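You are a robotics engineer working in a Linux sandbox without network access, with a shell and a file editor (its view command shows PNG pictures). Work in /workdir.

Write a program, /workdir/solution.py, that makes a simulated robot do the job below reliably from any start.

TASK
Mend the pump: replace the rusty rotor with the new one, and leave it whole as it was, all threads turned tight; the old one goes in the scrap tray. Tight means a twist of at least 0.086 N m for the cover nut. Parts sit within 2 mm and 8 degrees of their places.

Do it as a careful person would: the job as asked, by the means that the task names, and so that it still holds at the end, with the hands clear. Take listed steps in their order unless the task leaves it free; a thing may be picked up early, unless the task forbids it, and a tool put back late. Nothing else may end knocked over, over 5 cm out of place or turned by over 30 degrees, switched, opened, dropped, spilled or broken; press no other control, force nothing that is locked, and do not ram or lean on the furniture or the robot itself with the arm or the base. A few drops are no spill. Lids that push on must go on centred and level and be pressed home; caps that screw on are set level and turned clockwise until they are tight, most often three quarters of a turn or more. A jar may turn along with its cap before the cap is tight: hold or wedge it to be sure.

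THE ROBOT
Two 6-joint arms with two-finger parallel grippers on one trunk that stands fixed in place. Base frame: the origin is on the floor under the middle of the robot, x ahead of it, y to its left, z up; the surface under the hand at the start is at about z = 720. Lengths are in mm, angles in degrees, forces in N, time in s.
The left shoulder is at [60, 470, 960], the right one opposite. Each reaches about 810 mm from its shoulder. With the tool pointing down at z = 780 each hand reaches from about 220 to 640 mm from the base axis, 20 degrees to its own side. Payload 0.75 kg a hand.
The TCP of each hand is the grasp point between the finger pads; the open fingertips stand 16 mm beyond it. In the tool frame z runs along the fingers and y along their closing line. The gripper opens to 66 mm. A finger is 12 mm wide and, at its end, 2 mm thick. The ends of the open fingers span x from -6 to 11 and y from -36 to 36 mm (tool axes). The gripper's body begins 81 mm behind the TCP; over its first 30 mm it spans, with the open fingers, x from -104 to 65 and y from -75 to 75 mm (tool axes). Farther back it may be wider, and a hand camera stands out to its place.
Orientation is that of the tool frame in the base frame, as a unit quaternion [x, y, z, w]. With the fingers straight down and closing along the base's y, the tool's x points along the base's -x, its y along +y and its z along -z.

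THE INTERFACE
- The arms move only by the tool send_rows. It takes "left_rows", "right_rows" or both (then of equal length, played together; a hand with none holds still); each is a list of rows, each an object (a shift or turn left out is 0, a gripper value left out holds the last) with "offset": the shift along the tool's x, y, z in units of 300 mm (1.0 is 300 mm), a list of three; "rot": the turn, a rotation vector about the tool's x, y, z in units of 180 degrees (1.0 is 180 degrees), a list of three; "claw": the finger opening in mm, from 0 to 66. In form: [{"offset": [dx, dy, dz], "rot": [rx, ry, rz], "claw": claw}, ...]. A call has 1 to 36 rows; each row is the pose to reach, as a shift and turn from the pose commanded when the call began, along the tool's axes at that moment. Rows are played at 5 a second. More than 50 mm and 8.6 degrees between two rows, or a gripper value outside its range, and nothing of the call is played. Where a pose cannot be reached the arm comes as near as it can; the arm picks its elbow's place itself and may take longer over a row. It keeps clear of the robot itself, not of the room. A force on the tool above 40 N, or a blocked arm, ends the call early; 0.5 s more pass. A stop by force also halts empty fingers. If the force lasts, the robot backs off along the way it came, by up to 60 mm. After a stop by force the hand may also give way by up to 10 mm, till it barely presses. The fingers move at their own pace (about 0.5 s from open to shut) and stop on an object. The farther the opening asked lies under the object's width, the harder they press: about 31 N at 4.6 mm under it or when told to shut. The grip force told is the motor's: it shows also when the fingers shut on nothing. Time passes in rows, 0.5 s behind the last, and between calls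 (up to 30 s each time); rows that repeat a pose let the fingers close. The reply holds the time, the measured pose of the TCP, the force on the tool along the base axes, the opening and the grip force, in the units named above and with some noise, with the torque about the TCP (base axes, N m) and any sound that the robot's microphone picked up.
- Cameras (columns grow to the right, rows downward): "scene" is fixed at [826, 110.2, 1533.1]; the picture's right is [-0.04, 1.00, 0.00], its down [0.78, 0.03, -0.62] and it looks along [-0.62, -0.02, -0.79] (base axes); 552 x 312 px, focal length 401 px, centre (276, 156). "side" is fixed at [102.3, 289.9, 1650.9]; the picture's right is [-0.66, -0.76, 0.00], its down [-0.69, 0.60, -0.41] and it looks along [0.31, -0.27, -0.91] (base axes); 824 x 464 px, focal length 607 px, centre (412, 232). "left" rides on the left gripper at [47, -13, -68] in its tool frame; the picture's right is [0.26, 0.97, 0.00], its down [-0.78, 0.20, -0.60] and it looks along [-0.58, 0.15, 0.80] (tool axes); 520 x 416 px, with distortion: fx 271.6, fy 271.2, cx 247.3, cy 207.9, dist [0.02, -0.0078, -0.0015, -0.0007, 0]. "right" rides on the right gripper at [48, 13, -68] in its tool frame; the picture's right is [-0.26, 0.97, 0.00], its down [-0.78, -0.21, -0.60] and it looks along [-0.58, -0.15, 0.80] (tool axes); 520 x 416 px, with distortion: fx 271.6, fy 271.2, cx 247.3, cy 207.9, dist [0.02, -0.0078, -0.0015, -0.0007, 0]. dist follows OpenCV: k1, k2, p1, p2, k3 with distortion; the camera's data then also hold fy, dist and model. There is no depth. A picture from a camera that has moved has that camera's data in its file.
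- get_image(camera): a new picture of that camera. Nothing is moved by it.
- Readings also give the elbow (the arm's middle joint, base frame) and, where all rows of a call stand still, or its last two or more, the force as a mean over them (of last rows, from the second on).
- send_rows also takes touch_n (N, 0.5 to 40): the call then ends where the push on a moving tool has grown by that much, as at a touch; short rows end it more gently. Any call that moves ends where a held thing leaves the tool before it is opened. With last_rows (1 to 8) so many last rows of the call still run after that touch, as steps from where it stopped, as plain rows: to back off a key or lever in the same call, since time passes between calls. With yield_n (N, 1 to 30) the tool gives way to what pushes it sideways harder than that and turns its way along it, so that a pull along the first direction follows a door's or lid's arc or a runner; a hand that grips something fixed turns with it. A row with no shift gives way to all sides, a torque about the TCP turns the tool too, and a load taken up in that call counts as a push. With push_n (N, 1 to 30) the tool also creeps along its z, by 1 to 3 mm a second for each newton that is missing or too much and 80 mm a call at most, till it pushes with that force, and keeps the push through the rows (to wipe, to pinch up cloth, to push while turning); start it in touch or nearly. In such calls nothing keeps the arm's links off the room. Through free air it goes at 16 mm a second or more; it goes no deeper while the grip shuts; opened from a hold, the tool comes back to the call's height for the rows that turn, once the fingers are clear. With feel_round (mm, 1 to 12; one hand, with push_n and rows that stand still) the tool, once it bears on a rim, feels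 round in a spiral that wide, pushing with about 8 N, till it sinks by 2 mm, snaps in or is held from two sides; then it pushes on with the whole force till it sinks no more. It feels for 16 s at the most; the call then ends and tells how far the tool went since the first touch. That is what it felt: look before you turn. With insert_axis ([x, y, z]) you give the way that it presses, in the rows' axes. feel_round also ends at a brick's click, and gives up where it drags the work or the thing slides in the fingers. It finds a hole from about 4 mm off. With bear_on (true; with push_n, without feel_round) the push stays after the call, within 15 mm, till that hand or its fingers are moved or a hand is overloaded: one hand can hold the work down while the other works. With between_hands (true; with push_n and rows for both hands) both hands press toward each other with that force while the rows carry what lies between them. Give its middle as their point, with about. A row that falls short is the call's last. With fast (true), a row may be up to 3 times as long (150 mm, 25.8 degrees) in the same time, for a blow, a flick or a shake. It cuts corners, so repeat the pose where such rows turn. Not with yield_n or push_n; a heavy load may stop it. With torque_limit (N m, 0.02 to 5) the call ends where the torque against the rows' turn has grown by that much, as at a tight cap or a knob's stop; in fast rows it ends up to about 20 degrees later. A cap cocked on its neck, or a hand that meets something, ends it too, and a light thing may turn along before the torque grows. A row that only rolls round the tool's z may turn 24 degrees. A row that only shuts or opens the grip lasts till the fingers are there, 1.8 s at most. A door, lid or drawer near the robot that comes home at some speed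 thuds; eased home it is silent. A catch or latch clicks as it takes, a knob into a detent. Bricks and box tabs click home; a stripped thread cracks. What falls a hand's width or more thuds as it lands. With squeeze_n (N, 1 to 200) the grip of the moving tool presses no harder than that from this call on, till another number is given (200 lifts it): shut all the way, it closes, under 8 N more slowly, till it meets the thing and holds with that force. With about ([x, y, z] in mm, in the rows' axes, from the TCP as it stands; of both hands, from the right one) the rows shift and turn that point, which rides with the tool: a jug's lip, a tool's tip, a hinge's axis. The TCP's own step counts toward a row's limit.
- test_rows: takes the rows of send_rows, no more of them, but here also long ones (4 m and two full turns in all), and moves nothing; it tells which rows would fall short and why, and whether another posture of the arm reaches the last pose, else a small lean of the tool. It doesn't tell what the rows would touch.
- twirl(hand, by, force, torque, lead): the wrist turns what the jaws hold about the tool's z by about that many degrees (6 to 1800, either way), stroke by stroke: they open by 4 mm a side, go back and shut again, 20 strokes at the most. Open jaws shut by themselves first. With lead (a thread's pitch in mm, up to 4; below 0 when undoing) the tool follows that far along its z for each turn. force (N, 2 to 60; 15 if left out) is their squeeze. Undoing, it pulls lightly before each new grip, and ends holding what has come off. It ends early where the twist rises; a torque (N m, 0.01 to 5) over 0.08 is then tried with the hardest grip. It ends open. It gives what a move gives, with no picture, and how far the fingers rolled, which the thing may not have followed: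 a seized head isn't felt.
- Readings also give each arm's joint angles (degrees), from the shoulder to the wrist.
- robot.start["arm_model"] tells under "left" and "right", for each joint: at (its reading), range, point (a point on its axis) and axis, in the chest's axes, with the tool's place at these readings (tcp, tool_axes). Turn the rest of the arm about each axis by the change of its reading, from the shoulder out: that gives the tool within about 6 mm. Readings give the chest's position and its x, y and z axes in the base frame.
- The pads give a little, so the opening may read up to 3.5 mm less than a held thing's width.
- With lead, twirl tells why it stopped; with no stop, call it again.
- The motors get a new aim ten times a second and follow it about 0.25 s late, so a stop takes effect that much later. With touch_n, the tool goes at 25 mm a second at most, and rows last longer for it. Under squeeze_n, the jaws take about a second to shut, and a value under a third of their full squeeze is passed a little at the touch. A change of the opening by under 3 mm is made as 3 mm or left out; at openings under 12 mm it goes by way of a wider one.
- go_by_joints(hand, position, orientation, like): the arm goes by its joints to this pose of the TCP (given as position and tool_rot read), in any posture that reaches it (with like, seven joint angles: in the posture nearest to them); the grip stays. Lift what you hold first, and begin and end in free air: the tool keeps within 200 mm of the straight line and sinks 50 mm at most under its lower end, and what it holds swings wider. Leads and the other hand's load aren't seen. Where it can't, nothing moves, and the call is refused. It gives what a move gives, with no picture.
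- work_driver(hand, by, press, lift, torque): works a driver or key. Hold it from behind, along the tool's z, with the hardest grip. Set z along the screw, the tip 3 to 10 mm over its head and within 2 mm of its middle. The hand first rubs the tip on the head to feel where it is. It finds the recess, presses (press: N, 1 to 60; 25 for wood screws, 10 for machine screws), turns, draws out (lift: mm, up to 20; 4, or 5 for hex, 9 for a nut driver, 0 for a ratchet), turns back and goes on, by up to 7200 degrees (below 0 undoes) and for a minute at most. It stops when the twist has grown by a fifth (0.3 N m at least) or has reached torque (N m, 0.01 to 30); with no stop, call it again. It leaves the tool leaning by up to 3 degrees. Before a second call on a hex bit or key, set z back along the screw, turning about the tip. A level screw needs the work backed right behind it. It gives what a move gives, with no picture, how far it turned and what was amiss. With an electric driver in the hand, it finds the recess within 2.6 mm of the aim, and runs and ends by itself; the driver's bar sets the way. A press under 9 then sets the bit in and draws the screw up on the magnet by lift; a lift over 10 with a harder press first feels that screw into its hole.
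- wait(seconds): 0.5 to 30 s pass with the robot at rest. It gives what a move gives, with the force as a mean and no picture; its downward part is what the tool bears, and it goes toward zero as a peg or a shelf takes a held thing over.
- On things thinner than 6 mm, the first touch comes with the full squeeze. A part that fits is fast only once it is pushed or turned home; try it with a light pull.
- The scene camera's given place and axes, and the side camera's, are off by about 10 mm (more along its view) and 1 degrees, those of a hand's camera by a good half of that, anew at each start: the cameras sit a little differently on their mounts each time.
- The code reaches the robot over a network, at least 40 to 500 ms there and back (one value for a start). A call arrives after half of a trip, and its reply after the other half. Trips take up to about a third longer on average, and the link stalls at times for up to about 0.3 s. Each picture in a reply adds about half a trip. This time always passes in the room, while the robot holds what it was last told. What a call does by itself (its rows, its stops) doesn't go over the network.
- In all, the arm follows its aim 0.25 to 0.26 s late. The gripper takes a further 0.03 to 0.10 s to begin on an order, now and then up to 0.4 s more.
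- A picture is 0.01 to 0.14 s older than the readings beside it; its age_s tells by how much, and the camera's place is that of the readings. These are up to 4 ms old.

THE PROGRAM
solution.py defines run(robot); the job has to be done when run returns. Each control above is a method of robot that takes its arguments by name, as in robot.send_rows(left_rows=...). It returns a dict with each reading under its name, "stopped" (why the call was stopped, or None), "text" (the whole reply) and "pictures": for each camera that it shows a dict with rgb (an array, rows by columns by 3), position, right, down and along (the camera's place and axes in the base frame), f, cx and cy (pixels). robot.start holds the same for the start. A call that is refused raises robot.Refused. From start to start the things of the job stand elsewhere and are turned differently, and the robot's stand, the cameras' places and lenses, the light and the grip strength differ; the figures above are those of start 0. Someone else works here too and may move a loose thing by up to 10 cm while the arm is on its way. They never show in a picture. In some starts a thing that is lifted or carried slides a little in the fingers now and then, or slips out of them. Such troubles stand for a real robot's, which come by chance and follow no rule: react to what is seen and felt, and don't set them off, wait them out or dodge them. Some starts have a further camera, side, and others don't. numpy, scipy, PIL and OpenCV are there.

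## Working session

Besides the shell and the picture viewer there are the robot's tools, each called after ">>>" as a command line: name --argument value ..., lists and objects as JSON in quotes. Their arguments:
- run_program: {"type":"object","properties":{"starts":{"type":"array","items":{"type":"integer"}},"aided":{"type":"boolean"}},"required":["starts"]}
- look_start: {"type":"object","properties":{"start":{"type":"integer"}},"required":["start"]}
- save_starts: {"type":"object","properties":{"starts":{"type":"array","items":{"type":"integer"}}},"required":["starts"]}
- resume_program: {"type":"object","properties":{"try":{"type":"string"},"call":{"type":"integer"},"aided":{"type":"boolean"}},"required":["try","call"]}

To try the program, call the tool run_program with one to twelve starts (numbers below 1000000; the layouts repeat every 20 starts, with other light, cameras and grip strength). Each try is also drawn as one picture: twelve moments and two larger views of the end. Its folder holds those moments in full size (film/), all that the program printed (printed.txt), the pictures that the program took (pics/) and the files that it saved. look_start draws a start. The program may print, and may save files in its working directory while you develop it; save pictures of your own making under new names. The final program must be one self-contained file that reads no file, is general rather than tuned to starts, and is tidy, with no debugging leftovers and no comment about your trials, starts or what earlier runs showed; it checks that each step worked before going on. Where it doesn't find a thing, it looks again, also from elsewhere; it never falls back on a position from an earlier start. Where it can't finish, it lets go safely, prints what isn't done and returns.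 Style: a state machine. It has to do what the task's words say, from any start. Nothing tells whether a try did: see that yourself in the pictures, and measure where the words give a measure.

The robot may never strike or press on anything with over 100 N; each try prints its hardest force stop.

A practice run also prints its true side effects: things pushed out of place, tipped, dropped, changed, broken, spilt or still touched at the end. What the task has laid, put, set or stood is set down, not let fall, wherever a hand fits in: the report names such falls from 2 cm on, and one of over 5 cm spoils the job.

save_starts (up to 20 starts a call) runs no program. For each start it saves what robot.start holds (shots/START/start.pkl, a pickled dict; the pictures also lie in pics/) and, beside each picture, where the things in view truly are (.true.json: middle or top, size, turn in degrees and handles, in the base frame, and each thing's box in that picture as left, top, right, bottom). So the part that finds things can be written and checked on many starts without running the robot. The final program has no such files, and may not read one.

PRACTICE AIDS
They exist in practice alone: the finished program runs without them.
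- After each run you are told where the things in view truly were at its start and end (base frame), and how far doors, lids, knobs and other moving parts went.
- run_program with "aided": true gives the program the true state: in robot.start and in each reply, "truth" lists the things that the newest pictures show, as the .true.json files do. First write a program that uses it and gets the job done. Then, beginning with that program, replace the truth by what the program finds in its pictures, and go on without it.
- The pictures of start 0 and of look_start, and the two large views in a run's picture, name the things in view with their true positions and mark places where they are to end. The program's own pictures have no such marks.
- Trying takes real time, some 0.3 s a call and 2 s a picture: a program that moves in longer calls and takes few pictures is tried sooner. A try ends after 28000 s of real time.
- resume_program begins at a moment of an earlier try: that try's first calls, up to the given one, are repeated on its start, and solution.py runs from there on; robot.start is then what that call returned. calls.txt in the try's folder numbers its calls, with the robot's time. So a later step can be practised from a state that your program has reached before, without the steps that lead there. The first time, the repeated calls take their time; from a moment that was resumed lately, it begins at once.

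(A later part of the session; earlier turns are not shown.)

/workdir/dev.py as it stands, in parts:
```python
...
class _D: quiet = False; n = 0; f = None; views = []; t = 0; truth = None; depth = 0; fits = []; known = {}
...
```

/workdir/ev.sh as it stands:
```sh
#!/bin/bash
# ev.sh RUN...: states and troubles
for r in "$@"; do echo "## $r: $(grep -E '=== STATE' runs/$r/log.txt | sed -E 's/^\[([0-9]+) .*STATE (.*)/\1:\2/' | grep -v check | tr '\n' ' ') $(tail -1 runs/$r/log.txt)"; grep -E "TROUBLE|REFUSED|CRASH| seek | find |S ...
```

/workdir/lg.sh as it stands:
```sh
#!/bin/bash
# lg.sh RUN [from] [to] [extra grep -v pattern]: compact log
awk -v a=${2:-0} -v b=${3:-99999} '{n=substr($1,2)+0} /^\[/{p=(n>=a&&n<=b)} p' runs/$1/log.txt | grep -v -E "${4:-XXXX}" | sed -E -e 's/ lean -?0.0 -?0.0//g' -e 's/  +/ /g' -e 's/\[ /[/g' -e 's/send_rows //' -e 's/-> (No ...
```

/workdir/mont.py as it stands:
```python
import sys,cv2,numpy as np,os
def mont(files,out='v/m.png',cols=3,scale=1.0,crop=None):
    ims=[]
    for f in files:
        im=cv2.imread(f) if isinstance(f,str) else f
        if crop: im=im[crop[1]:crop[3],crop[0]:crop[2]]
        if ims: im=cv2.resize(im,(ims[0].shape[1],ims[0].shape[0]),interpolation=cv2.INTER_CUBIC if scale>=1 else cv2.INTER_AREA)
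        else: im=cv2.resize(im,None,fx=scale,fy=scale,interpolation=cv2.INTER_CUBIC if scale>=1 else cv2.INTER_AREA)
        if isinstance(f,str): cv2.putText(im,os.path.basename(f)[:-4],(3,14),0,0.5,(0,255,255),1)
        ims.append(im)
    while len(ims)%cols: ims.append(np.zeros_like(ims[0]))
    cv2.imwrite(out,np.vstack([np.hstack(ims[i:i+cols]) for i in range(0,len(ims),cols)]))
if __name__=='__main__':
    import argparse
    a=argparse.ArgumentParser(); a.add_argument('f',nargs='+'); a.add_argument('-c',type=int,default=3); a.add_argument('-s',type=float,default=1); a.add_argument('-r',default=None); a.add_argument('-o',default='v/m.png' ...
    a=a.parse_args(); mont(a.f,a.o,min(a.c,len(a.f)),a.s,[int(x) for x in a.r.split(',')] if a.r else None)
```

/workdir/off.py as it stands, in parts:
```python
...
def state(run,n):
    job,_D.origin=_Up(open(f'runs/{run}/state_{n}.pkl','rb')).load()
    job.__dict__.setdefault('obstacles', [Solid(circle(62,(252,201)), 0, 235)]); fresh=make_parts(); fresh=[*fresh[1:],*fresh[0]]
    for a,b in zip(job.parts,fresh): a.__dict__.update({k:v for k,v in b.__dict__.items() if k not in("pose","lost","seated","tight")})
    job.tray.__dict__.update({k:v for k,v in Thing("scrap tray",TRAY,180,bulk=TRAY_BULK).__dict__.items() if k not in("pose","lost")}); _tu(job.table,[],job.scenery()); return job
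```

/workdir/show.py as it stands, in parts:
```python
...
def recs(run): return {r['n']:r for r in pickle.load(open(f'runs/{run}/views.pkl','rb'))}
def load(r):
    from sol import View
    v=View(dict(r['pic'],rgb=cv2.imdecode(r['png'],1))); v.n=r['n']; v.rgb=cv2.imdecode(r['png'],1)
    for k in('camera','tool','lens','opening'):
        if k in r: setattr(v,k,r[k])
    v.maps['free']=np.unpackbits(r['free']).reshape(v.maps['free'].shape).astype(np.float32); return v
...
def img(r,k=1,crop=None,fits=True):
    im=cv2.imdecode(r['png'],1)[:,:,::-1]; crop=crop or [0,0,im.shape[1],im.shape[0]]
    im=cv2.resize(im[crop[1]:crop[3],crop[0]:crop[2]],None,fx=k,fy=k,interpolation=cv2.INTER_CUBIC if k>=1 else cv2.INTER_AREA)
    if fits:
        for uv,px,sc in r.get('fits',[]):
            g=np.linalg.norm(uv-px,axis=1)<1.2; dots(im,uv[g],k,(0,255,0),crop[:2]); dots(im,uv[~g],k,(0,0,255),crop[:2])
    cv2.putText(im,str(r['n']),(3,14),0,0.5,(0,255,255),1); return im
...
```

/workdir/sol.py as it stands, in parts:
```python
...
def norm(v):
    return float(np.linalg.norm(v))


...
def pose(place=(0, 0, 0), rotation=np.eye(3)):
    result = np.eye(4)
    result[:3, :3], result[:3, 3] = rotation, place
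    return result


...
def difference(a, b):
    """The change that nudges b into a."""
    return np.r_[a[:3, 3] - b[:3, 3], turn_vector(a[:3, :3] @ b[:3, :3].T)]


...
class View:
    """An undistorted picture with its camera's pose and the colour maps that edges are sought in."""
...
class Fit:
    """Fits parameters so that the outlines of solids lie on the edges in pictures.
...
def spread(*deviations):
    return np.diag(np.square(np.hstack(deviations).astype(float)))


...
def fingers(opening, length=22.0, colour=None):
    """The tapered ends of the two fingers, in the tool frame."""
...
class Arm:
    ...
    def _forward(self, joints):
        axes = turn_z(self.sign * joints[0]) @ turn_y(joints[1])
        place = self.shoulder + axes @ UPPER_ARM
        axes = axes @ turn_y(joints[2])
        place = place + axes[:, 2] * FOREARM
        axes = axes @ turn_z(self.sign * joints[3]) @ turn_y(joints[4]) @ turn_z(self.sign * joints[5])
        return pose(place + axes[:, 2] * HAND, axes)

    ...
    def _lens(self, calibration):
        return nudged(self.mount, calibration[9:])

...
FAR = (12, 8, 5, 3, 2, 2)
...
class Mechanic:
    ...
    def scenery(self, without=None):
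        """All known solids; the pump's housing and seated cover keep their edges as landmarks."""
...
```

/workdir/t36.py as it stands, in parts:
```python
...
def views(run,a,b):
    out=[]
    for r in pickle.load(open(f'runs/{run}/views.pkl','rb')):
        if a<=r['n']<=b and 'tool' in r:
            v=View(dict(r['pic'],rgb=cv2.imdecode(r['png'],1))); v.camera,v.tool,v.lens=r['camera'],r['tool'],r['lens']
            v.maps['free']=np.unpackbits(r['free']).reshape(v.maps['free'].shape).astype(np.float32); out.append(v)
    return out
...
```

```bash
cd /workdir && ./ev.sh 031_start117 | head -1 | cut -c1-400; a=$(grep 'STATE put_cover' runs/031_start117/log.txt | head -1 | sed 's/^\[\([0-9]*\).*/\1/'); W=150 ./lg.sh 031_start117 $((a-12)) $((a+70)) '\] +\. |travel|roll |look_round| fit \[|sight|move |route|is_gone|correct|tray|nut|rusty' | head -70
```

```text
## 031_start117: 0:survey 53:take_nut_off 157:take_nut_off 258:take_cover_off 304:scrap_old_rotor 346:fit_new_rotor 394:put_cover_on 454:recover 470:clear_away 491:put_cover_on 543:put_nut_on 656:put_nut_on 774:finish  [776 1188s] END real 1914.16 cpu 63.63
[382 582s] TRUTH rotor [0. 0. 61.] y88.0 t0
[382 582s] posefit [view382] 44 0.59 <0.4 0.1 29.2 yaw 179 lean -0.6 0.5> new rotor [0.39 -0.03 -1.24 -0.01 0.85 0.21]
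[382 582s] insert right <0.0 0.0 30.0 yaw 179> 14 2.50 2.50 -> None
[383 583s] relax right at <-1.7 0.6 79.9 yaw 164 lean 1.5 -0.0 v> press -1.26
[385 587s] let_go right -> None
[386 587s] posefit [view386] 109 0.70 <0.3 -0.1 30.1 yaw 178> new rotor [0.31 -0.08 0.14 0.04 0. -0.35]
[386 587s] note_seated new rotor -> None
[386 587s] leave_seated right <0.0 0.0 30.0 yaw 179> -> None
[386 587s] fit_new_rotor -> check
[386 587s] === STATE check
[394 595s] posefit [view394] 140 0.93 <-85.0 -220.8 -0.7 yaw -90 lean -0.1 -0.4> cover [-1.41 0.31 -0.62 0.41 -0.09 -0.15]
[394 595s] check -> put_cover_on
[394 595s] === STATE put_cover_on
[394 595s] arrange cover [[<0.0 0.0 54.0 yaw 0> 0]] True -> [right <-2.3 0.0 26.6 yaw -180 v> <0.0 0.0 54.0 yaw 0>]
[400 606s] posefit [view400] 166 0.83 <-85.0 -221.4 -0.1 yaw -90> cover [-1.42 -0.29 -0.04 -0.02 0.02 0.02]
[402 609s] posefit [view402] 152 0.81 <-84.7 -221.6 -0.1 yaw -90 lean 0.1 0.1> cover [0.28 -0.1 -0.04 -0.02 0.02 -0.1 ]
[404 611s] posefit [view404] 131 0.81 <-85.1 -221.5 -0.2 yaw -90 lean 0.1 0.1> cover [-0.36 0.1 -0.02 -0.03 0.02 0.09]
[404 611s] reach_for right cover <-2.3 0.0 26.6 yaw -180 v> -> None
[407 614s] settle right <-85.0 -219.1 26.4 yaw 90 lean 0.1 0.1 v> 0.80 1.40 at <-85.4 -219.3 26.7 yaw 90 lean 0.3 0.3 v> press -1.96
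[408 616s] grip right cover <-2.3 0.0 26.6 yaw -180 v> -> None
[410 618s] TRUTH pump cover [-85. -221. 31.] y180.0 t0
[410 618s] posefit [view410] 139 0.83 <-85.0 -220.5 18.8 yaw -90 lean 0.2 0.0> cover [0.06 -0.06 -0.19 -0.16 0.03 0.02]
[410 618s] take right cover <-2.3 0.0 26.6 yaw -180 v> -> None
[413 625s] TRUTH pump cover [0. 0. 117.] y-82.0 t0
[413 625s] posefit [view413] 73 0.42 <0.1 -0.4 105.3 yaw -1 lean -0.8 -0.1> cover [0.08 0.25 2.7 0.04 0.85 0.68]
[415 627s] TRUTH pump cover [0. 1. 108.] y-82.0 t1
[415 627s] posefit [view415] 76 0.43 <-0.7 0.5 95.6 yaw -1 lean 0.1 -0.1> cover [-0.03 0.02 0.13 0.19 -0.16 1.46]
[416 628s] settle right <-1.9 0.2 124.2 yaw -178 lean 0.6 0.3 v> 0.50 2 at <-1.9 0.1 124.3 yaw -178 lean 0.6 0.5 v> press -0.26
[425 637s] lower right <-1.9 0.2 79.7 yaw -178 lean 0.6 0.3 v> at <-1.1 0.2 110.9 yaw -178 lean 0.7 0.8 v> press 0.06
[426 637s] TRUTH rotor [0. 0. 61.] y89.0 t0; pump cover [1. 0. 94.] y-75.0 t4
[426 637s] posefit [view426] 74 0.44 <-0.3 -0.4 82.0 yaw 1 lean 3.0 0.6> cover [-1.08 0.04 -0.76 0.03 -2.82 -0.91]
[427 641s] wiggle right 1.00 1.00 at <-3.7 -1.1 107.4 yaw -178 lean 1.3 1.1 v> press 0.00
[431 645s] lower right <-2.2 0.3 78.9 yaw -179 lean -2.3 0.3 v> at <-3.4 0.2 102.6 yaw -179 lean -0.8 1.7 v> press 0.37
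[432 645s] TRUTH rotor [-1. 0. 61.] y90.0 t1; pump cover [-1. 0. 87.] y-74.0 t1
[432 645s] posefit [view432] 65 0.38 <-1.4 -0.9 74.0 yaw 1 lean -0.6 1.3> cover [0.59 0.12 -0.23 0.12 2.11 -0.99]
[433 648s] wiggle right 1.60 1.60 at <-0.7 0.3 100.9 yaw -180 lean -1.2 1.7 v> press 0.02
[441 656s] lower right <-2.2 0.3 78.9 yaw -179 lean -2.3 0.3 v> at <-1.2 0.0 100.8 yaw -179 lean -2.1 1.1 v> press 0.02
[442 656s] TRUTH rotor [0. 0. 61.] y89.0 t0; pump cover [0. 0. 87.] y-73.0 t2
[442 656s] posefit [view442] 56 0.34 <-0.2 -0.7 74.4 yaw -0 lean 1.1 0.6> cover [-1.06 0.04 -2.55 0.26 -0.96 0.15]
[443 660s] wiggle right 2.20 2.20 at <-4.0 -0.1 100.7 yaw -180 lean -1.6 1.3 v> press 0.02
[445 662s] lower right <-2.2 0.3 78.9 yaw -179 lean -2.3 0.3 v> at <-3.1 -0.3 99.9 yaw -178 lean -1.8 1.1 v> press 0.49
[446 662s] TRUTH outer rotor ring [0. 3. 47.] y-92.0 t0; rotor [-1. 0. 61.] y89.0 t1; pump cover [-1. 0. 86.] y-73.0 t1
[446 662s] posefit [view446] 61 0.37 <-1.3 -1.0 73.6 yaw 1 lean -1.3 0.7> cover [-0.11 0.03 -2.63 0.16 1.75 -0.83]
[447 665s] wiggle right 1.60 1.60 at <-2.6 -0.3 99.6 yaw -179 lean -1.9 1.3 v> press 0.36
[449 667s] lower right <-2.2 0.3 78.9 yaw -179 lean -2.3 0.3 v> at <-2.2 -0.2 99.5 yaw -179 lean -1.9 1.1 v> press 0.69
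[450 667s] posefit [view450] 66 0.40 <-0.8 -0.9 73.5 yaw 1 lean -0.7 0.8> cover [-0.56 0.05 -2.92 0.09 1.06 -0.81]
[451 671s] wiggle right 2.80 2.80 at <-0.5 -0.4 97.1 yaw -180 lean -1.9 0.9 v> press 0.57
[453 673s] lower right <-2.2 0.3 78.9 yaw -179 lean -2.3 0.3 v> at <-0.9 -0.4 97.2 yaw -179 lean -2.0 1.0 v> press 0.84
[454 673s] posefit [view454] 45 0.30 <0.1 -1.1 60.8 yaw 1 lean 0.4 0.7> cover [-1.13 0.08 0.49 0.04 -0.18 -1. ]
[454 673s] insert right <0.0 0.0 54.0 yaw 0> 38 2.50 1.00 TROUBLE the cover doesn't go into its place
[454 673s] put_cover_on TROUBLE the cover doesn't go into its place
[454 673s] === STATE recover
[462 686s] lift right 45 28 at <-0.7 0.3 144.4 yaw -179 lean -2.8 -0.2 v> press -2.77
[462 686s] recover -> check
[462 686s] === STATE check
[464 687s] TRUTH rotor [0. 0. 61.] y88.0 t0; pump cover [0. 1. 156.] y-58.0 t1
```

```bash
cd /workdir; W=130 ./lg.sh 031_start117 408 415 'posefit|sight|fit |move' | head -14; ./ev.sh 031_start116 | head -1 | cut -c1-400; a=$(grep 'STATE fit_new' runs/031_start116/log.txt | head -1 | sed 's/^\[\([0-9]*\).*/\1/'); W=150 ./lg.sh 031_start116 $((a)) $((a+100)) '\] +\. |travel|roll |look_round| fit \[|sight |move |route|correct|tray|nut|rusty|cover|settle|relax' | grep -v 'posefit.*\(0\.[0-4]\|0\.5\)[0-9]* <' | grep -v posefit | head -60
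```

```text
[408 616s] . right [284.5, -200.6, 748.1] F [1.8, 1.8, -0.2] T [-0.1, 0.04, 0.02] w 27.70 22.30
[408 616s] grip right cover <-2.3 0.0 26.6 yaw -180 v> -> None
[409 618s] . right [284.9, -199.6, 766.8] F [0.6, 1.6, -4.5] T [0.05, -0.07, -0.05] w 27.70 21.60
[410 618s] TRUTH pump cover [-85. -221. 31.] y180.0 t0
[410 618s] take right cover <-2.3 0.0 26.6 yaw -180 v> -> None
[411 620s] . right [285.1, -199.2, 851.1] F [0.1, -0.2, -5.1] T [0.14, -0.08, 0.01] w 27.30 21.30
[412 625s] . right [367.7, 19.0, 856.6] F [-5.3, -9.1, -1.9] T [0.1, -0.08, 0.01] w 27.30 21.50
[412 625s] travel right <-2.2 -0.1 136.9 yaw 180 lean -0.1 0.1 v> -> None
[413 625s] TRUTH pump cover [0. 0. 117.] y-82.0 t0
[414 627s] . right [367.3, 20.0, 847.1] F [-6.0, -8.7, -2.2] T [0.12, -0.08, -0.04] w 27.30 21.80
[415 627s] TRUTH pump cover [0. 1. 108.] y-82.0 t1
## 031_start116: 0:survey 53:take_nut_off 157:take_nut_off 257:take_cover_off 299:scrap_old_rotor 339:fit_new_rotor 345:recover 364:fit_new_rotor 422:recover 441:fit_new_rotor 484:put_cover_on 533:put_nut_on 650:put_nut_on 765:finish  [767 1417s] END real 2096.03 cpu 115.11
[339 593s] is_gone new rotor [view333 view335 view337 view339] -> False
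[339 593s] check -> fit_new_rotor
[339 593s] === STATE fit_new_rotor
[339 593s] arrange new rotor [[<0.0 0.0 30.0 yaw 0> 0] [<0.0 0.0 30.0 yaw 90> 0] [<0.0 0.0 30.0 yaw 180> 0] [<0.0 0.0 30.0 yaw -90> 0]] True -> [right
[341 601s] park left -> None
[345 610s] TRUTH rotor [130. -235. 13.] y18.0 t101
[345 610s] sight_loose new rotor view345 [12 8 5 3 2 2] -> False
[345 610s] is_gone new rotor [view345] -> True
[345 610s] reach_for right new rotor <1.6 1.6 51.6 yaw 45 v> TROUBLE the new rotor is no longer where it was
[345 610s] take right new rotor <1.6 1.6 51.6 yaw 45 v> TROUBLE the new rotor is no longer where it was
[345 610s] fit_new_rotor TROUBLE the new rotor is no longer where it was
[347 614s] === STATE check
[356 626s] find new rotor [view350 view352 view354 view356] -> True
[364 652s] find new rotor [view358 view360 view362 view364] 25 -> True
[364 652s] seek new rotor [view350 view352 view354 view356] -> [view358 view360 view362 view364]
[364 652s] note_seated new rotor -> None
[364 652s] check -> fit_new_rotor
[364 652s] === STATE fit_new_rotor
[366 665s] sight_loose new rotor view366 [12 8 5 3 2 2] -> True
[368 668s] sight_loose new rotor view368 [6 4 2 2] -> True
[370 672s] reach_for right new rotor <-7.7 7.7 42.2 yaw -45 lean 44.1 -44.1> -> None
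[372 675s] grip right new rotor <-7.7 7.7 42.2 yaw -45 lean 44.1 -44.1> -> None
[374 677s] TRUTH rotor [130. -236. 30.] y17.0 t101
[374 677s] sight_held right -> view374
[374 677s] take right new rotor <-7.7 7.7 42.2 yaw -45 lean 44.1 -44.1> -> None
[378 685s] TRUTH rotor [-38. -247. 44.] y-35.0 t100
[378 685s] sight_held right -> view378
[380 688s] TRUTH rotor [-39. -247. 20.] y-34.0 t101
[380 688s] sight_held right -> view380
[383 692s] lower right <-29.6 -239.3 9.6 yaw 46 lean 1.0 0.7 v> across=3 at <-28.0 -237.1 21.2 yaw 46 lean 1.2 0.6 v> press 0.43
[384 692s] TRUTH rotor [-37. -245. 13.] y-34.0 t101
[384 692s] sight_held right -> view384
[387 699s] let_go right -> None
[388 699s] sight_loose new rotor view388 -> True
[388 699s] set_down right <-60.4 -270.4 18.4 yaw -34 lean -44.0 -44.0 v> -> None
[390 705s] sight_loose new rotor view390 [12 8 5 3 2 2] -> True
[392 708s] sight_loose new rotor view392 [6 4 2 2] -> False
[392 708s] is_gone new rotor [view392] -> False
[394 712s] TRUTH rotor [-38. -245. 13.] y-33.0 t101
[394 712s] reach_for right new rotor <-5.7 5.7 50.1 yaw -45 lean -37.8 37.8 v> -> None
[397 717s] grip right new rotor <-5.7 5.7 50.1 yaw -45 lean -37.8 37.8 v> -> None
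[399 719s] TRUTH rotor [-38. -245. 28.] y-33.0 t101
[399 719s] sight_held right -> view399
[399 719s] take right new rotor <-5.7 5.7 50.1 yaw -45 lean -37.8 37.8 v> -> None
[404 731s] TRUTH rotor [114. -113. 64.] y-166.0 t1
[404 731s] sight_held right -> view404
[406 733s] TRUTH rotor [115. -112. 39.] y-166.0 t0
[406 733s] sight_held right -> view406
[411 741s] lower right <101.9 -113.3 39.2 yaw 3 lean -64.8 -0.2 v> across=3 at <102.1 -112.0 49.3 yaw 3 lean -64.9 -0.2 v> press 0.69
[412 741s] TRUTH rotor [114. -110. 31.] y-166.0 t5
[412 741s] sight_held right -> view412
[415 747s] let_go right -> None
[416 747s] TRUTH rotor [117. -110. 31.] y-166.0 t0
[416 747s] sight_loose new rotor view416 -> True
[416 747s] set_down right <114.0 -114.0 0.0 yaw 45> -> None
[416 747s] arrange new rotor [[<0.0 0.0 30.0 yaw 0> 0] [<0.0 0.0 30.0 yaw 90> 0] [<0.0 0.0 30.0 yaw 180> 0] [<0.0 0.0 30.0 yaw -90> 0]] True -> [right
[422 757s] sight_loose new rotor view422 [12 8 5 3 2 2] -> False
[422 757s] is_gone new rotor [view422] -> True
[422 757s] reach_for right new rotor <2.2 0.6 51.6 yaw 15 v> TROUBLE the new rotor is no longer where it was
[422 757s] take right new rotor <2.2 0.6 51.6 yaw 15 v> TROUBLE the new rotor is no longer where it was
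```

```bash
cd /workdir && ./ev.sh 031_start112 | head -1 | cut -c1-400; a=$(grep 'STATE fit_new' runs/031_start112/log.txt | head -1 | sed 's/^\[\([0-9]*\).*/\1/'); W=170 ./lg.sh 031_start112 $((a)) $((a+170)) '\] +\. |travel|roll |look_round| fit \[|sight |move |correct|tray|nut|rusty|cover|settle|posefit|is_gone|seek|find|sight_' | head -70
```

```text
## 031_start112: 0:survey 53:take_nut_off 161:take_nut_off 269:take_cover_off 310:scrap_old_rotor 353:fit_new_rotor 371:recover 398:fit_new_rotor 457:recover 475:fit_new_rotor 523:put_cover_on 573:put_nut_on 702:put_nut_on 829:finish  [831 1573s] END real 2237.79 cpu 186.37
[353 618s] check -> fit_new_rotor
[353 618s] === STATE fit_new_rotor
[353 618s] route Room [right left] new rotor [[<0.0 0.0 30.0 yaw 0> 0] [<0.0 0.0 30.0 yaw 90> 0] [<0.0 0.0 30.0 yaw 180> 0] [<0.0 0.0 30.0 yaw -90> 0]] True -> [right <-3
[353 618s] arrange new rotor [[<0.0 0.0 30.0 yaw 0> 0] [<0.0 0.0 30.0 yaw 90> 0] [<0.0 0.0 30.0 yaw 180> 0] [<0.0 0.0 30.0 yaw -90> 0]] True -> [right <-3.6 2.1 51.8 yaw 
[355 626s] park left -> None
[364 644s] reach_for right new rotor <-3.6 2.1 51.8 yaw 150 lean -8.6 5.0 v> -> None
[368 650s] grip right new rotor <-3.6 2.1 51.8 yaw 150 lean -8.6 5.0 v> -> None
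[370 652s] TRUTH rotor [126. -61. 48.] y145.0 t0
[370 652s] take right new rotor <-3.6 2.1 51.8 yaw 150 lean -8.6 5.0 v> -> None
[371 655s] SAYS stopped in row 6 (right hand): the held thing left the tool; the commanded pose is now the measured one
[371 655s] insert right <0.0 0.0 30.0 yaw 1> 14 2.50 2.50 TROUBLE the new rotor slipped out of the fingers
[371 655s] fit_new_rotor TROUBLE the new rotor slipped out of the fingers
[373 657s] === STATE check
[376 661s] TRUTH rotor [116. -155. 13.] y160.0 t101
[398 747s] note_seated new rotor -> None
[398 747s] check -> fit_new_rotor
[398 747s] === STATE fit_new_rotor
[398 747s] route Room [right left] new rotor [[<0.0 0.0 30.0 yaw 0> 0] [<0.0 0.0 30.0 yaw 90> 0] [<0.0 0.0 30.0 yaw 180> 0] [<0.0 0.0 30.0 yaw -90> 0]] True -> [right <-7
[405 777s] reach_for right new rotor <-7.1 7.1 37.7 yaw 135 lean 44.1 -44.1> -> None
[409 782s] grip right new rotor <-7.1 7.1 37.7 yaw 135 lean 44.1 -44.1> -> None
[411 785s] TRUTH rotor [114. -156. 28.] y159.0 t101
[411 785s] take right new rotor <-7.1 7.1 37.7 yaw 135 lean 44.1 -44.1> -> None
[416 795s] TRUTH rotor [-49. -204. 44.] y33.0 t101
[418 798s] TRUTH rotor [-48. -204. 22.] y33.0 t101
[422 804s] lower right <-54.5 -197.9 10.8 yaw -45 lean -0.5 0.3 v> across=3 at <-53.3 -196.9 21.5 yaw -45 lean -0.4 0.3 v> press 0.61
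[423 804s] TRUTH rotor [-48. -205. 13.] y34.0 t101
[424 806s] relax right at <-53.3 -197.1 21.7 yaw -44 lean -0.3 0.3 v> press -0.98
[426 811s] let_go right -> None
[427 811s] TRUTH rotor [-47. -205. 13.] y34.0 t101
[427 811s] set_down right <-26.6 -225.4 18.4 yaw 56 lean 44.0 -44.0 v> -> None
[427 811s] route Room [right left] new rotor [[<0.0 0.0 30.0 yaw 0> 0] [<0.0 0.0 30.0 yaw 90> 0] [<0.0 0.0 30.0 yaw 180> 0] [<0.0 0.0 30.0 yaw -90> 0]] True -> [right <-5
[434 828s] reach_for right new rotor <-5.7 5.7 50.1 yaw -45 lean -37.8 37.8 v> -> None
[440 836s] grip right new rotor <-5.7 5.7 50.1 yaw -45 lean -37.8 37.8 v> -> None
[442 838s] TRUTH rotor [-47. -205. 28.] y37.0 t100
[442 838s] take right new rotor <-5.7 5.7 50.1 yaw -45 lean -37.8 37.8 v> -> None
[446 846s] TRUTH rotor [-4. -127. 63.] y-61.0 t1
[448 848s] TRUTH rotor [-4. -126. 38.] y-61.0 t1
[452 855s] lower right <-10.7 -122.6 40.3 yaw 0 lean -58.9 0.7 v> across=3 at <-9.6 -121.7 52.1 yaw 1 lean -59.0 1.3 v> press 0.48
[453 855s] TRUTH rotor [-2. -127. 31.] y-61.0 t2
[454 856s] relax right at <-9.5 -121.8 52.2 yaw 1 lean -58.9 1.3 v> press -1.04
[456 861s] let_go right -> None
[457 861s] TRUTH rotor [-2. -128. 31.] y-61.0 t0
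[457 861s] set_down right <-3.0 -123.0 0.0 yaw 45> TROUBLE the new rotor didn't stay as it was set down
[457 861s] arrange new rotor [[<0.0 0.0 30.0 yaw 0> 0] [<0.0 0.0 30.0 yaw 90> 0] [<0.0 0.0 30.0 yaw 180> 0] [<0.0 0.0 30.0 yaw -90> 0]] True TROUBLE the new rotor didn't 
[457 861s] fit_new_rotor TROUBLE the new rotor didn't stay as it was set down
[459 865s] === STATE check
[475 905s] note_seated new rotor -> None
[475 905s] check -> fit_new_rotor
[475 905s] === STATE fit_new_rotor
[475 905s] route Room [right left] new rotor [[<0.0 0.0 30.0 yaw 0> 0] [<0.0 0.0 30.0 yaw 90> 0] [<0.0 0.0 30.0 yaw 180> 0] [<0.0 0.0 30.0 yaw -90> 0]] True -> [right <2.
[475 905s] arrange new rotor [[<0.0 0.0 30.0 yaw 0> 0] [<0.0 0.0 30.0 yaw 90> 0] [<0.0 0.0 30.0 yaw 180> 0] [<0.0 0.0 30.0 yaw -90> 0]] True -> [right <2.2 0.6 51.6 yaw 1
[483 937s] reach_for right new rotor <2.2 0.6 51.6 yaw 15 v> -> None
[485 940s] grip right new rotor <2.2 0.6 51.6 yaw 15 v> -> None
[487 942s] TRUTH rotor [-3. -129. 35.] y-58.0 t2
[487 942s] take right new rotor <2.2 0.6 51.6 yaw 15 v> -> None
[491 950s] TRUTH rotor [-1. 2. 89.] y-85.0 t3
[493 952s] TRUTH rotor [-1. 0. 77.] y-87.0 t2
[510 974s] lower right <3.1 0.8 91.1 yaw 12 lean 0.2 -0.1 v> at <2.6 1.2 95.8 yaw 12 lean 0.6 0.2 v> press 0.81
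[511 974s] TRUTH rotor [0. 0. 61.] y-89.0 t1
[511 974s] insert right <0.0 0.0 30.0 yaw 1> 14 2.50 2.50 -> None
[512 976s] relax right at <2.7 0.5 95.8 yaw 12 lean 0.7 0.4 v> press -1.25
[514 980s] let_go right -> None
[515 980s] TRUTH rotor [0. 0. 61.] y-89.0 t0
[515 980s] note_seated new rotor -> None
[515 980s] leave_seated right <0.0 0.0 30.0 yaw 1> -> None
[515 980s] fit_new_rotor -> check
[515 980s] === STATE check
```

```bash
cd /workdir; W=170 ./lg.sh 031_start116 416 424 '\] +\. |travel|roll |sight |route' | head -24;  W=170 ./lg.sh 031_start112 453 457 '\] +\. |travel|roll |sight |route' | head -14; python - <<'E'
from show import *
A=recs('031_start116'); B=recs('031_start112')
mont([img(A[416],1.3),img(A[422],1.3),img(B[453],1.3),img(B[457],1.3)],cols=2)
E
```

```text
[416 747s] TRUTH rotor [117. -110. 31.] y-166.0 t0
[416 747s] fit [view416] 0 0.00 [0. 0. 0. 0. 0. 0.]
[416 747s] posefit [view416] 38 0.60 <111.9 -111.8 0.0 yaw 45> new rotor [-1.88 0.9 0.02 -0.01 0. 0.03]
[416 747s] sight_loose new rotor view416 -> True
[416 747s] set_down right <114.0 -114.0 0.0 yaw 45> -> None
[416 747s] arrange new rotor [[<0.0 0.0 30.0 yaw 0> 0] [<0.0 0.0 30.0 yaw 90> 0] [<0.0 0.0 30.0 yaw 180> 0] [<0.0 0.0 30.0 yaw -90> 0]] True -> [right <2.2 0.6 51.6 yaw 1
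[417 749s] move right <102.5 -111.1 134.9 yaw 2 lean -64.6 0.1 v> 20 None at <102.3 -110.4 136.8 yaw -0 lean -64.6 0.1 v> press -2.13
[418 753s] move right <2.2 0.6 134.9 yaw 15 v> 20 None at <1.5 0.8 134.8 yaw 15 lean 0.2 0.0 v> press -0.04
[419 754s] move right <2.2 0.6 121.6 yaw 15 v> 20 66 at <2.2 1.2 122.5 yaw 15 lean 0.1 0.1 v> press -0.19
[420 754s] fit [view420] 201 0.84 [-0.59 0.4 -0.49 0.11 0.06 -0.1 ]
[420 754s] posefit [view420] 23 0.23 <-0.3 3.2 54.0 yaw -34> [-0.27 0.01 -0.03 -0. -0.01 2.19]
[420 754s] posefit [view420] 17 0.17 <-0.3 3.0 53.9 yaw -27> [-0.29 -0.15 -0.05 0. -0. -0.02]
[420 754s] posefit [view420] 27 0.27 <-0.3 3.2 53.9 yaw -16> [-0.28 0.02 -0.06 -0.01 0.01 1.5 ]
[420 754s] posefit [view420] 83 0.83 <-0.3 3.0 54.0 yaw 0> [-0.27 -0.22 -0.03 -0.03 0.01 9.41]
[420 754s] posefit [view420] 82 0.82 <-0.3 3.0 54.0 yaw 1> [-0.28 -0.24 -0.04 -0.02 0.01 0.69]
[420 754s] posefit [view420] 81 0.81 <-0.3 3.0 54.0 yaw 1> [-0.26 -0.25 -0.04 -0.02 0. -8.14]
[420 754s] posefit [view420] 31 0.31 <-0.2 3.1 54.0 yaw 12> [-0.17 -0.09 -0.05 -0.02 0.01 -6.01]
[420 754s] posefit [view420] 11 0.11 <-0.2 3.2 54.0 yaw 27> [-0.15 0.05 -0.01 -0. -0.01 0.32]
[421 757s] move right <113.0 -109.8 105.2 yaw 60 v> 20 27.20 at <111.8 -109.6 104.6 yaw 60 lean 0.1 0.3 v> press -0.06
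[422 757s] fit [view422] 22 0.37 [0.16 -0.13 0.05 -0. -0.04 0.03]
[422 757s] posefit [view422] 71 0.36 <109.5 -112.7 0.0 yaw 60> new rotor [-2.35 -0.97 -0. 0. 0. -0.06]
[422 757s] sight_loose new rotor view422 [12 8 5 3 2 2] -> False
[422 757s] posefit [view422] 52 0.27 <111.4 -112.1 0.1 yaw 46 lean -0.5 0.5> new rotor [-0.51 -0.3 0.11 -0.48 -0.48 1.62]
[422 757s] is_gone new rotor [view422] -> True
[453 855s] TRUTH rotor [-2. -127. 31.] y-61.0 t2
[453 855s] fit [view453] 6 0.10 [-0.26 -0.2 -0.21 -0.04 0.07 0.02]
[453 855s] posefit [view453] 74 0.47 <-1.4 -122.7 2.0 yaw 44 lean 0.3 0.2> new rotor [-0.36 -0.08 0.21 -0.05 0.4 0.35]
[453 855s] sight_held right -> view453
[454 856s] relax right at <-9.5 -121.8 52.2 yaw 1 lean -58.9 1.3 v> press -1.04
[456 861s] move right <-9.6 -122.2 93.7 yaw 0 lean -58.8 1.5 v> 4 at <-8.4 -120.7 94.8 yaw -0 lean -58.9 1.5 v> press -2.16
[456 861s] let_go right -> None
[457 861s] TRUTH rotor [-2. -128. 31.] y-61.0 t0
[457 861s] fit [view457] 5 0.08 [-0.05 -0.32 -0.17 -0.02 0.04 -0.01]
[457 861s] posefit [view457] 46 0.34 <-0.4 -122.9 0.0 yaw 31> new rotor [1. -0.03 0.01 0.01 -0. 1.06]
[457 861s] sight_loose new rotor view457 -> False
[457 861s] set_down right <-3.0 -123.0 0.0 yaw 45> TROUBLE the new rotor didn't stay as it was set down
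[457 861s] arrange new rotor [[<0.0 0.0 30.0 yaw 0> 0] [<0.0 0.0 30.0 yaw 90> 0] [<0.0 0.0 30.0 yaw 180> 0] [<0.0 0.0 30.0 yaw -90> 0]] True TROUBLE the new rotor didn't 
[457 861s] fit_new_rotor TROUBLE the new rotor didn't stay as it was set down
```

View /workdir/v/m.png

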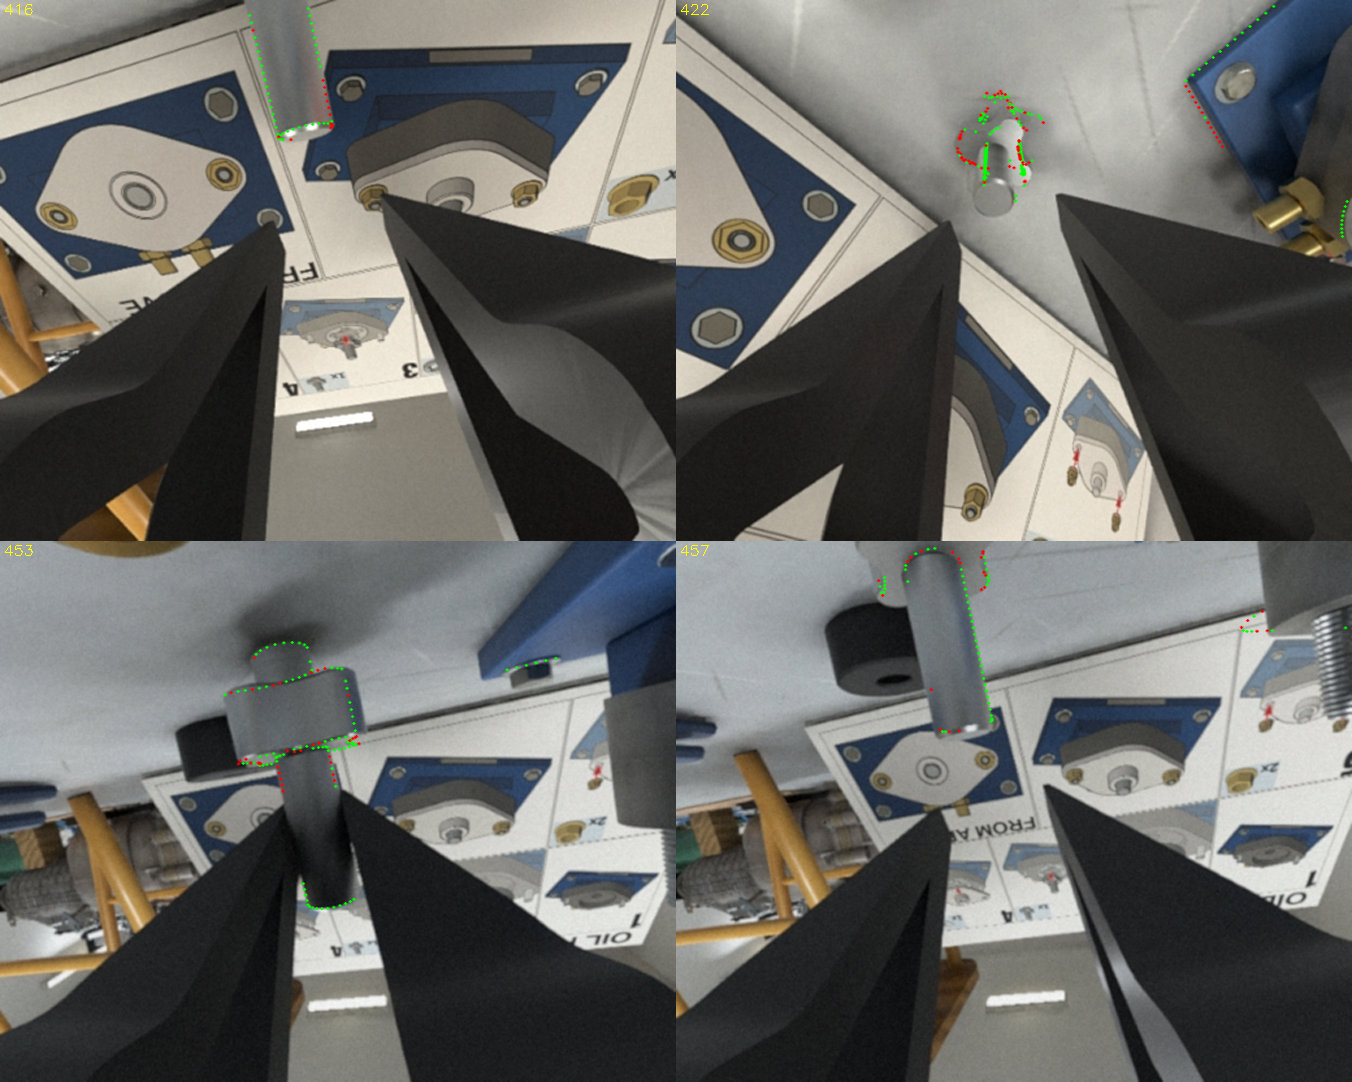

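```bash
cd /workdir && W=170 ./lg.sh 031_start120 566 842 '\] +\. |travel|roll |look_round| fit \[|sight |move |correct|settle|posefit|sight_|route|TRUTH|is_gone.*False|relax|park|arrange|take |STATE' | head -70; grep posefit runs/031_start120/log.txt | grep ' cover ' | awk '{n=substr($1,2)+0} n>=626&&n<=842' | sed -E 's/  +/ /g' | awk '{k=$1; s=$6+0; if(!(k in b)||s>b[k]){b[k]=s; l[k]=$0}} END{for(k in l) print l[k]}' | sort | cut -c1-110
```

```text
[574 976s] is_gone nut [view568 view570 view572 view574] -> True
[574 976s] find nut [view568 view570 view572 view574] -> True
[582 1003s] find nut [view576 view578 view580 view582] 25 -> False
[590 1013s] find nut [view584 view586 view588 view590 view568 view570] -> True
[598 1043s] find nut [view592 view594 view596 view598] 25 -> False
[606 1054s] find nut [view600 view602 view604 view606 view584 view586] -> True
[614 1092s] find nut [view608 view610 view612 view614] 25 -> False
[622 1105s] find nut [view616 view618 view620 view622 view600 view602] -> True
[623 1136s] SAYS stopped in row 11 (left hand): the held thing left the tool; the commanded pose is now the measured one
[623 1136s] seek nut [view568 view570 view572 view574] TROUBLE the cover slipped out of the fingers
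[623 1136s] check TROUBLE the cover slipped out of the fingers
[625 1138s] recover -> check
[634 1149s] find cover [view628 view630 view632 view634] -> True
[642 1173s] find cover [view636 view638 view640 view642] 25 -> True
[642 1173s] seek cover [view628 view630 view632 view634] -> [view636 view638 view640 view642]
[642 1173s] note_seated cover -> None
[642 1173s] find nut [view628 view630 view632 view634 view636 view638] -> True
[653 1223s] find nut [view647 view649 view651 view653] 25 -> False
[664 1250s] find nut [view658 view660 view662 view664 view628 view630] -> True
[675 1301s] find nut [view669 view671 view673 view675] 25 -> False
[683 1316s] find nut [view677 view679 view681 view683 view658 view660] -> True
[691 1356s] find nut [view685 view687 view689 view691] 25 -> False
[702 1382s] find nut [view696 view698 view700 view702 view677 view679] -> True
[713 1432s] find nut [view707 view709 view711 view713] 25 -> False
[721 1450s] find nut [view715 view717 view719 view721 view696 view698] -> True
[729 1490s] find nut [view723 view725 view727 view729] 25 -> False
[737 1507s] find nut [view731 view733 view735 view737 view715 view717] -> True
[745 1546s] find nut [view739 view741 view743 view745] 25 -> False
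[745 1546s] seek nut [view628 view630 view632 view634 view636 view638] -> []
[745 1546s] check -> turn_over
[753 1571s] reach_for left cover <21.0 7.4 -9.2 yaw -90 lean -0.0 -40.0> -> None
[756 1575s] grip left cover <21.0 7.4 -9.2 yaw -90 lean -0.0 -40.0> TROUBLE the fingers missed the cover
[756 1575s] turn_over TROUBLE the fingers missed the cover
[758 1579s] recover -> check
[766 1589s] check -> turn_over
[768 1594s] is_gone cover [view768] -> True
[768 1594s] reach_for left cover <21.0 7.7 -8.9 yaw 90 lean -0.0 -40.0> TROUBLE the cover is no longer where it was
[768 1594s] turn_over TROUBLE the cover is no longer where it was
[770 1598s] recover -> check
[778 1610s] find cover [view772 view774 view776 view778] -> True
[786 1634s] find cover [view780 view782 view784 view786] 25 -> True
[786 1634s] seek cover [view772 view774 view776 view778] -> [view780 view782 view784 view786]
[786 1634s] note_seated cover -> None
[786 1634s] check -> turn_over
[793 1655s] reach_for left cover <21.0 7.4 -9.2 yaw -90 lean -0.0 -40.0> -> None
[796 1659s] grip left cover <21.0 7.4 -9.2 yaw -90 lean -0.0 -40.0> TROUBLE the fingers missed the cover
[796 1659s] turn_over TROUBLE the fingers missed the cover
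[798 1664s] recover -> check
[806 1673s] is_gone cover [view800 view802 view804 view806] -> True
[806 1673s] find cover [view800 view802 view804 view806] -> True
[814 1698s] find cover [view808 view810 view812 view814] 25 -> True
[814 1698s] seek cover [view800 view802 view804 view806] -> [view808 view810 view812 view814]
[814 1698s] note_seated cover -> None
[814 1698s] check -> turn_over
[821 1718s] reach_for left cover <21.0 7.7 -8.9 yaw 90 lean -0.0 -40.0> -> None
[824 1721s] grip left cover <21.0 7.7 -8.9 yaw 90 lean -0.0 -40.0> TROUBLE the fingers missed the cover
[824 1721s] turn_over TROUBLE the fingers missed the cover
[826 1726s] recover -> check
[834 1738s] is_gone cover [view828 view830 view832 view834] -> True
[834 1738s] find cover [view828 view830 view832 view834] -> True
[842 1761s] find cover [view836 view838 view840 view842] 25 -> True
[842 1761s] seek cover [view828 view830 view832 view834] -> [view836 view838 view840 view842]
[842 1761s] note_seated cover -> None
[842 1761s] check -> put_cover_on
[634 1149s] posefit [view634] 329 0.80 <53.1 87.2 31.4 yaw 168 lean -0.1 -13.3 v> cover [-0.25 -1. 7.32 13.25 
[642 1173s] posefit [view642] 690 0.90 <53.4 87.0 32.6 yaw -12 lean -0.3 -14.8 v> cover [-0.05 -0.21 -0.02 1.4
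[749 1565s] posefit [view749] 140 0.95 <53.8 87.5 32.7 yaw -12 lean -0.2 -13.4 v> cover [ 0.31 0.3 0.01 0.02 -
[751 1568s] posefit [view751] 134 0.88 <53.8 87.7 32.7 yaw -12 lean -0.1 -13.4 v> cover [ 0.08 0.16 0.05 0.01 
[753 1571s] posefit [view753] 32 0.20 <55.5 88.4 32.7 yaw -11 lean 0.0 -13.4 v> cover [ 1.66 0.72 -0.01 -0. -0
[756 1575s] posefit [view756] 16 0.12 <53.5 88.5 32.7 yaw -43 lean -0.4 -13.4 v> cover [-0.32 0.77 0. -0. 0. -
[766 1589s] posefit [view766] 130 0.33 <57.1 88.2 33.2 yaw -12 lean -0.4 -13.7 v> cover [ 3.22 0.49 0.49 0.26 
[768 1594s] posefit [view768] 59 0.38 <56.8 90.4 32.7 yaw -12 lean -0.2 -13.4 v> cover [ 2.99 2.71 0.01 -0.01 
[778 1610s] posefit [view778] 357 0.92 <59.9 81.0 30.7 yaw 168 lean -0.7 -13.4 v> cover [-0.57 -1.3 6.62 13.36
[786 1634s] posefit [view786] 697 0.90 <59.9 81.0 31.1 yaw -12 lean -0.5 -14.3 v> cover [-0.02 -0.1 0.41 0.83 
[789 1649s] posefit [view789] 141 0.93 <60.1 81.3 30.8 yaw -12 lean -0.7 -13.4 v> cover [ 0.19 0.21 0.04 0. -0
[791 1652s] posefit [view791] 131 0.85 <60.1 81.3 30.8 yaw -11 lean -0.6 -13.5 v> cover [ 0.02 0.01 0.06 0. -0
[793 1655s] posefit [view793] 53 0.33 <62.2 81.6 30.8 yaw -11 lean -0.6 -13.5 v> cover [ 2.09 0.28 -0. 0. -0. 
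[796 1659s] posefit [view796] 35 0.21 <59.6 82.5 30.8 yaw 2 lean -0.8 -13.4 v> cover [-0.48 1.2 0. -0. -0. -0.
[806 1673s] posefit [view806] 329 0.88 <67.1 72.5 26.7 yaw 176 lean 3.8 -19.4 v> cover [ 0.3 -3.78 2.72 19.6 2
[814 1698s] posefit [view814] 631 0.86 <67.5 72.4 27.0 yaw -4 lean 3.9 -19.7 v> cover [0.01 0. 0.23 0.27 0.17 
[817 1711s] posefit [view817] 139 0.85 <67.2 72.5 26.8 yaw -4 lean 3.8 -19.5 v> cover [-0.33 0.08 -0.01 0.05 0
[819 1714s] posefit [view819] 135 0.78 <67.2 72.5 26.8 yaw -4 lean 3.8 -19.5 v> cover [ 0.08 0.04 0.02 0.03 0.
[821 1718s] posefit [view821] 27 0.17 <67.3 73.0 26.8 yaw -3 lean 4.1 -19.4 v> cover [ 0.09 0.53 -0. -0. -0. 1
[824 1721s] posefit [view824] 38 0.26 <67.3 71.8 26.8 yaw -2 lean 4.5 -19.3 v> cover [ 0.04 -0.67 0.01 -0. -0.
[834 1738s] posefit [view834] 350 0.94 <80.7 49.9 8.9 yaw -9 lean -5.5 -7.7> cover [-0.82 0.63 8.9 7.7 -5.59 0
[842 1761s] posefit [view842] 744 0.96 <80.9 49.8 9.4 yaw 171 lean -5.0 -8.8> cover [-0.04 -0.04 0.41 1.02 0.4
```

```bash
cd /workdir && cat off.py par.sh; cat > t52.py <<'E'
import sys,glob,time
exec(open('off.py').read())
from show import recs,load
def test(run):
    job=state(run,45); R=recs(run); out=run
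    for arm,ns in zip(job.arms,((11,13,15,17,19,21,23),(33,35,37,39,41,43,45))):
        M=pickle.load(open(f'runs/{run}/moves.pkl','rb'))
        solids=job.scenery(); shots=[]
        for n in ns:
            q=[m for m in M if m['n']<n and m['arm']==arm.name][-1]['q']
            shots.append((load(R[n]),solids,lambda v,q=q: pose(v[6:9])@arm.base@arm._forward(q+v[:6])@arm._lens(v)))
        first=spread([4, 0.7, 1, 3, 3, 4], [30, 30, 10], [8] * 3, [0.7] * 3)
        fs=[]
        for n in (ns[0]-5,ns[0]-3,ns[0]-1):
            w=[m for m in M if m['n']<n and m['arm']==arm.name][-1]['w']
            fs.append((load(R[n]),fingers(w,colour='dark'),arm._lens))
        f0=Fit(fs,np.zeros(15),first,(6,3,2,2),arm.calibration)
        t=time.time()
        def sc(v): 
            f=Fit(shots,v,np.eye(15)*1e-10,(2,)); return f.hits,round(f.score,2)
        j=Fit(shots,f0.values,f0.covariance,(8,5,3,2,2),arm.calibration)
        leads=[Fit([s],f0.values,f0.covariance,FAR,arm.calibration) for s in shots]
        js=[Fit(shots,f0.values,f0.covariance,(8,5,3,2,2),l.values) for l in leads if l.hits>50]
        b=max(js,key=lambda f:f.hits)
        d=difference(shots[2][2](b.values)@pose([0,0,95]),shots[2][2](arm.calibration)@pose([0,0,95]))
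        out+=f' | {arm.name[0]} now {sc(arm.calibration)[0]} joint {j.hits} leads {[f.hits for f in js]} {b.score:.2f} d {norm(d[:3]):.1f} {norm(d[3:]):.1f} {time.time()-t:.0f}s'
    print(out,flush=True)
for r in sys.argv[1:]: test(r)
E
python t52.py 031_start114 027_start88 023_start21 031_start113
```

```text
"""offline access to checkpoints: from off import *; job=state(RUN,N)"""
import io,os
exec(open('solution.py').read())
class _R:
    start={}; Refused=RuntimeError
_D.f=open('/tmp/off.log','w'); _D.robot=_Proxy(_R())
def state(run,n):
    job,_D.origin=_Up(open(f'runs/{run}/state_{n}.pkl','rb')).load()
    job.__dict__.setdefault('obstacles', [Solid(circle(62,(252,201)), 0, 235)]); fresh=make_parts(); fresh=[*fresh[1:],*fresh[0]]
    for a,b in zip(job.parts,fresh): a.__dict__.update({k:v for k,v in b.__dict__.items() if k not in("pose","lost","seated","tight")})
    job.tray.__dict__.update({k:v for k,v in Thing("scrap tray",TRAY,180,bulk=TRAY_BULK).__dict__.items() if k not in("pose","lost")}); _tu(job.table,[],job.scenery()); return job
#!/bin/bash
# par.sh script args... : split args over two processes
export OMP_NUM_THREADS=1 OPENBLAS_NUM_THREADS=1; s=$1; shift; a=(); b=(); k=0
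for x in "$@"; do if ((k++%2)); then b+=($x); else a+=($x); fi; done
python $s ${a[@]} > /tmp/a.txt 2>&1 & python $s ${b[@]} > /tmp/b.txt 2>&1; wait; cat /tmp/a.txt /tmp/b.txtTraceback (most recent call last):
  File "/workdir/t52.py", line 28, in <module>
    for r in sys.argv[1:]: test(r)
                           ~~~~^^^
  File "/workdir/t52.py", line 7, in test
    M=pickle.load(open(f'runs/{run}/moves.pkl','rb'))
      ^^^^^^
NameError: name 'pickle' is not defined. Did you forget to import 'pickle'?
```

```bash
cd /workdir; sed -i 's/^import sys,glob,time/import sys,glob,time,pickle/' t52.py && python t52.py 031_start114 027_start88 023_start21 031_start113
```

```text
Traceback (most recent call last):
  File "/workdir/t52.py", line 28, in <module>
    for r in sys.argv[1:]: test(r)
                           ~~~~^^^
  File "/workdir/t52.py", line 17, in test
    f0=Fit(fs,np.zeros(15),first,(6,3,2,2),arm.calibration)
  File "<string>", line 1846, in _fit_init
  File "<string>", line 1848, in _draw
AttributeError: 'View' object has no attribute 'rec'
```

```bash
cd /workdir && cat >> off.py <<'E'
import pickle
def _draw(s): pass
def recs(run): return {r['n']:r for r in pickle.load(open(f'runs/{run}/views.pkl','rb'))}
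def load(r):
    v=View(dict(r['pic'],rgb=cv2.imdecode(r['png'],1))); v.n=r['n']; _D.views.clear()
    for k in('camera','tool','lens'):
        if k in r: setattr(v,k,r[k])
    v.maps['free']=np.unpackbits(r['free']).reshape(v.maps['free'].shape).astype(np.float32); return v
E
sed -i '/^from show import/d' t52.py && python t52.py 031_start114 027_start88 023_start21 031_start113
```

```text
031_start114 | r now 1009 joint 1572 leads [1572, 1574, 1575, 1573, 1579, 1573] 0.94 d 0.8 0.2 3s | l now 762 joint 1121 leads [1121, 1127, 1124, 1123, 902, 1123] 0.86 d 4.1 1.7 3s
027_start88 | r now 1101 joint 1292 leads [1302, 1299, 1289, 1297, 1293, 1301] 0.88 d 0.6 0.2 3s | l now 713 joint 1205 leads [1202, 1207, 1206, 1206, 985, 1201] 0.78 d 0.8 0.5 3s
023_start21 | r now 911 joint 1226 leads [1225, 1229, 1223, 1226, 1222, 1232] 0.87 d 1.0 0.4 3s | l now 760 joint 1087 leads [1088, 1087, 1084, 1087, 1090, 1088] 0.79 d 0.4 0.2 3s
031_start113 | r now 893 joint 1336 leads [1338, 1342, 1337, 1335, 1341, 1340] 0.88 d 0.8 0.1 3s | l now 1235 joint 1370 leads [1369, 1368, 1368, 1369, 1085, 1332] 0.87 d 0.6 0.2 3s
```

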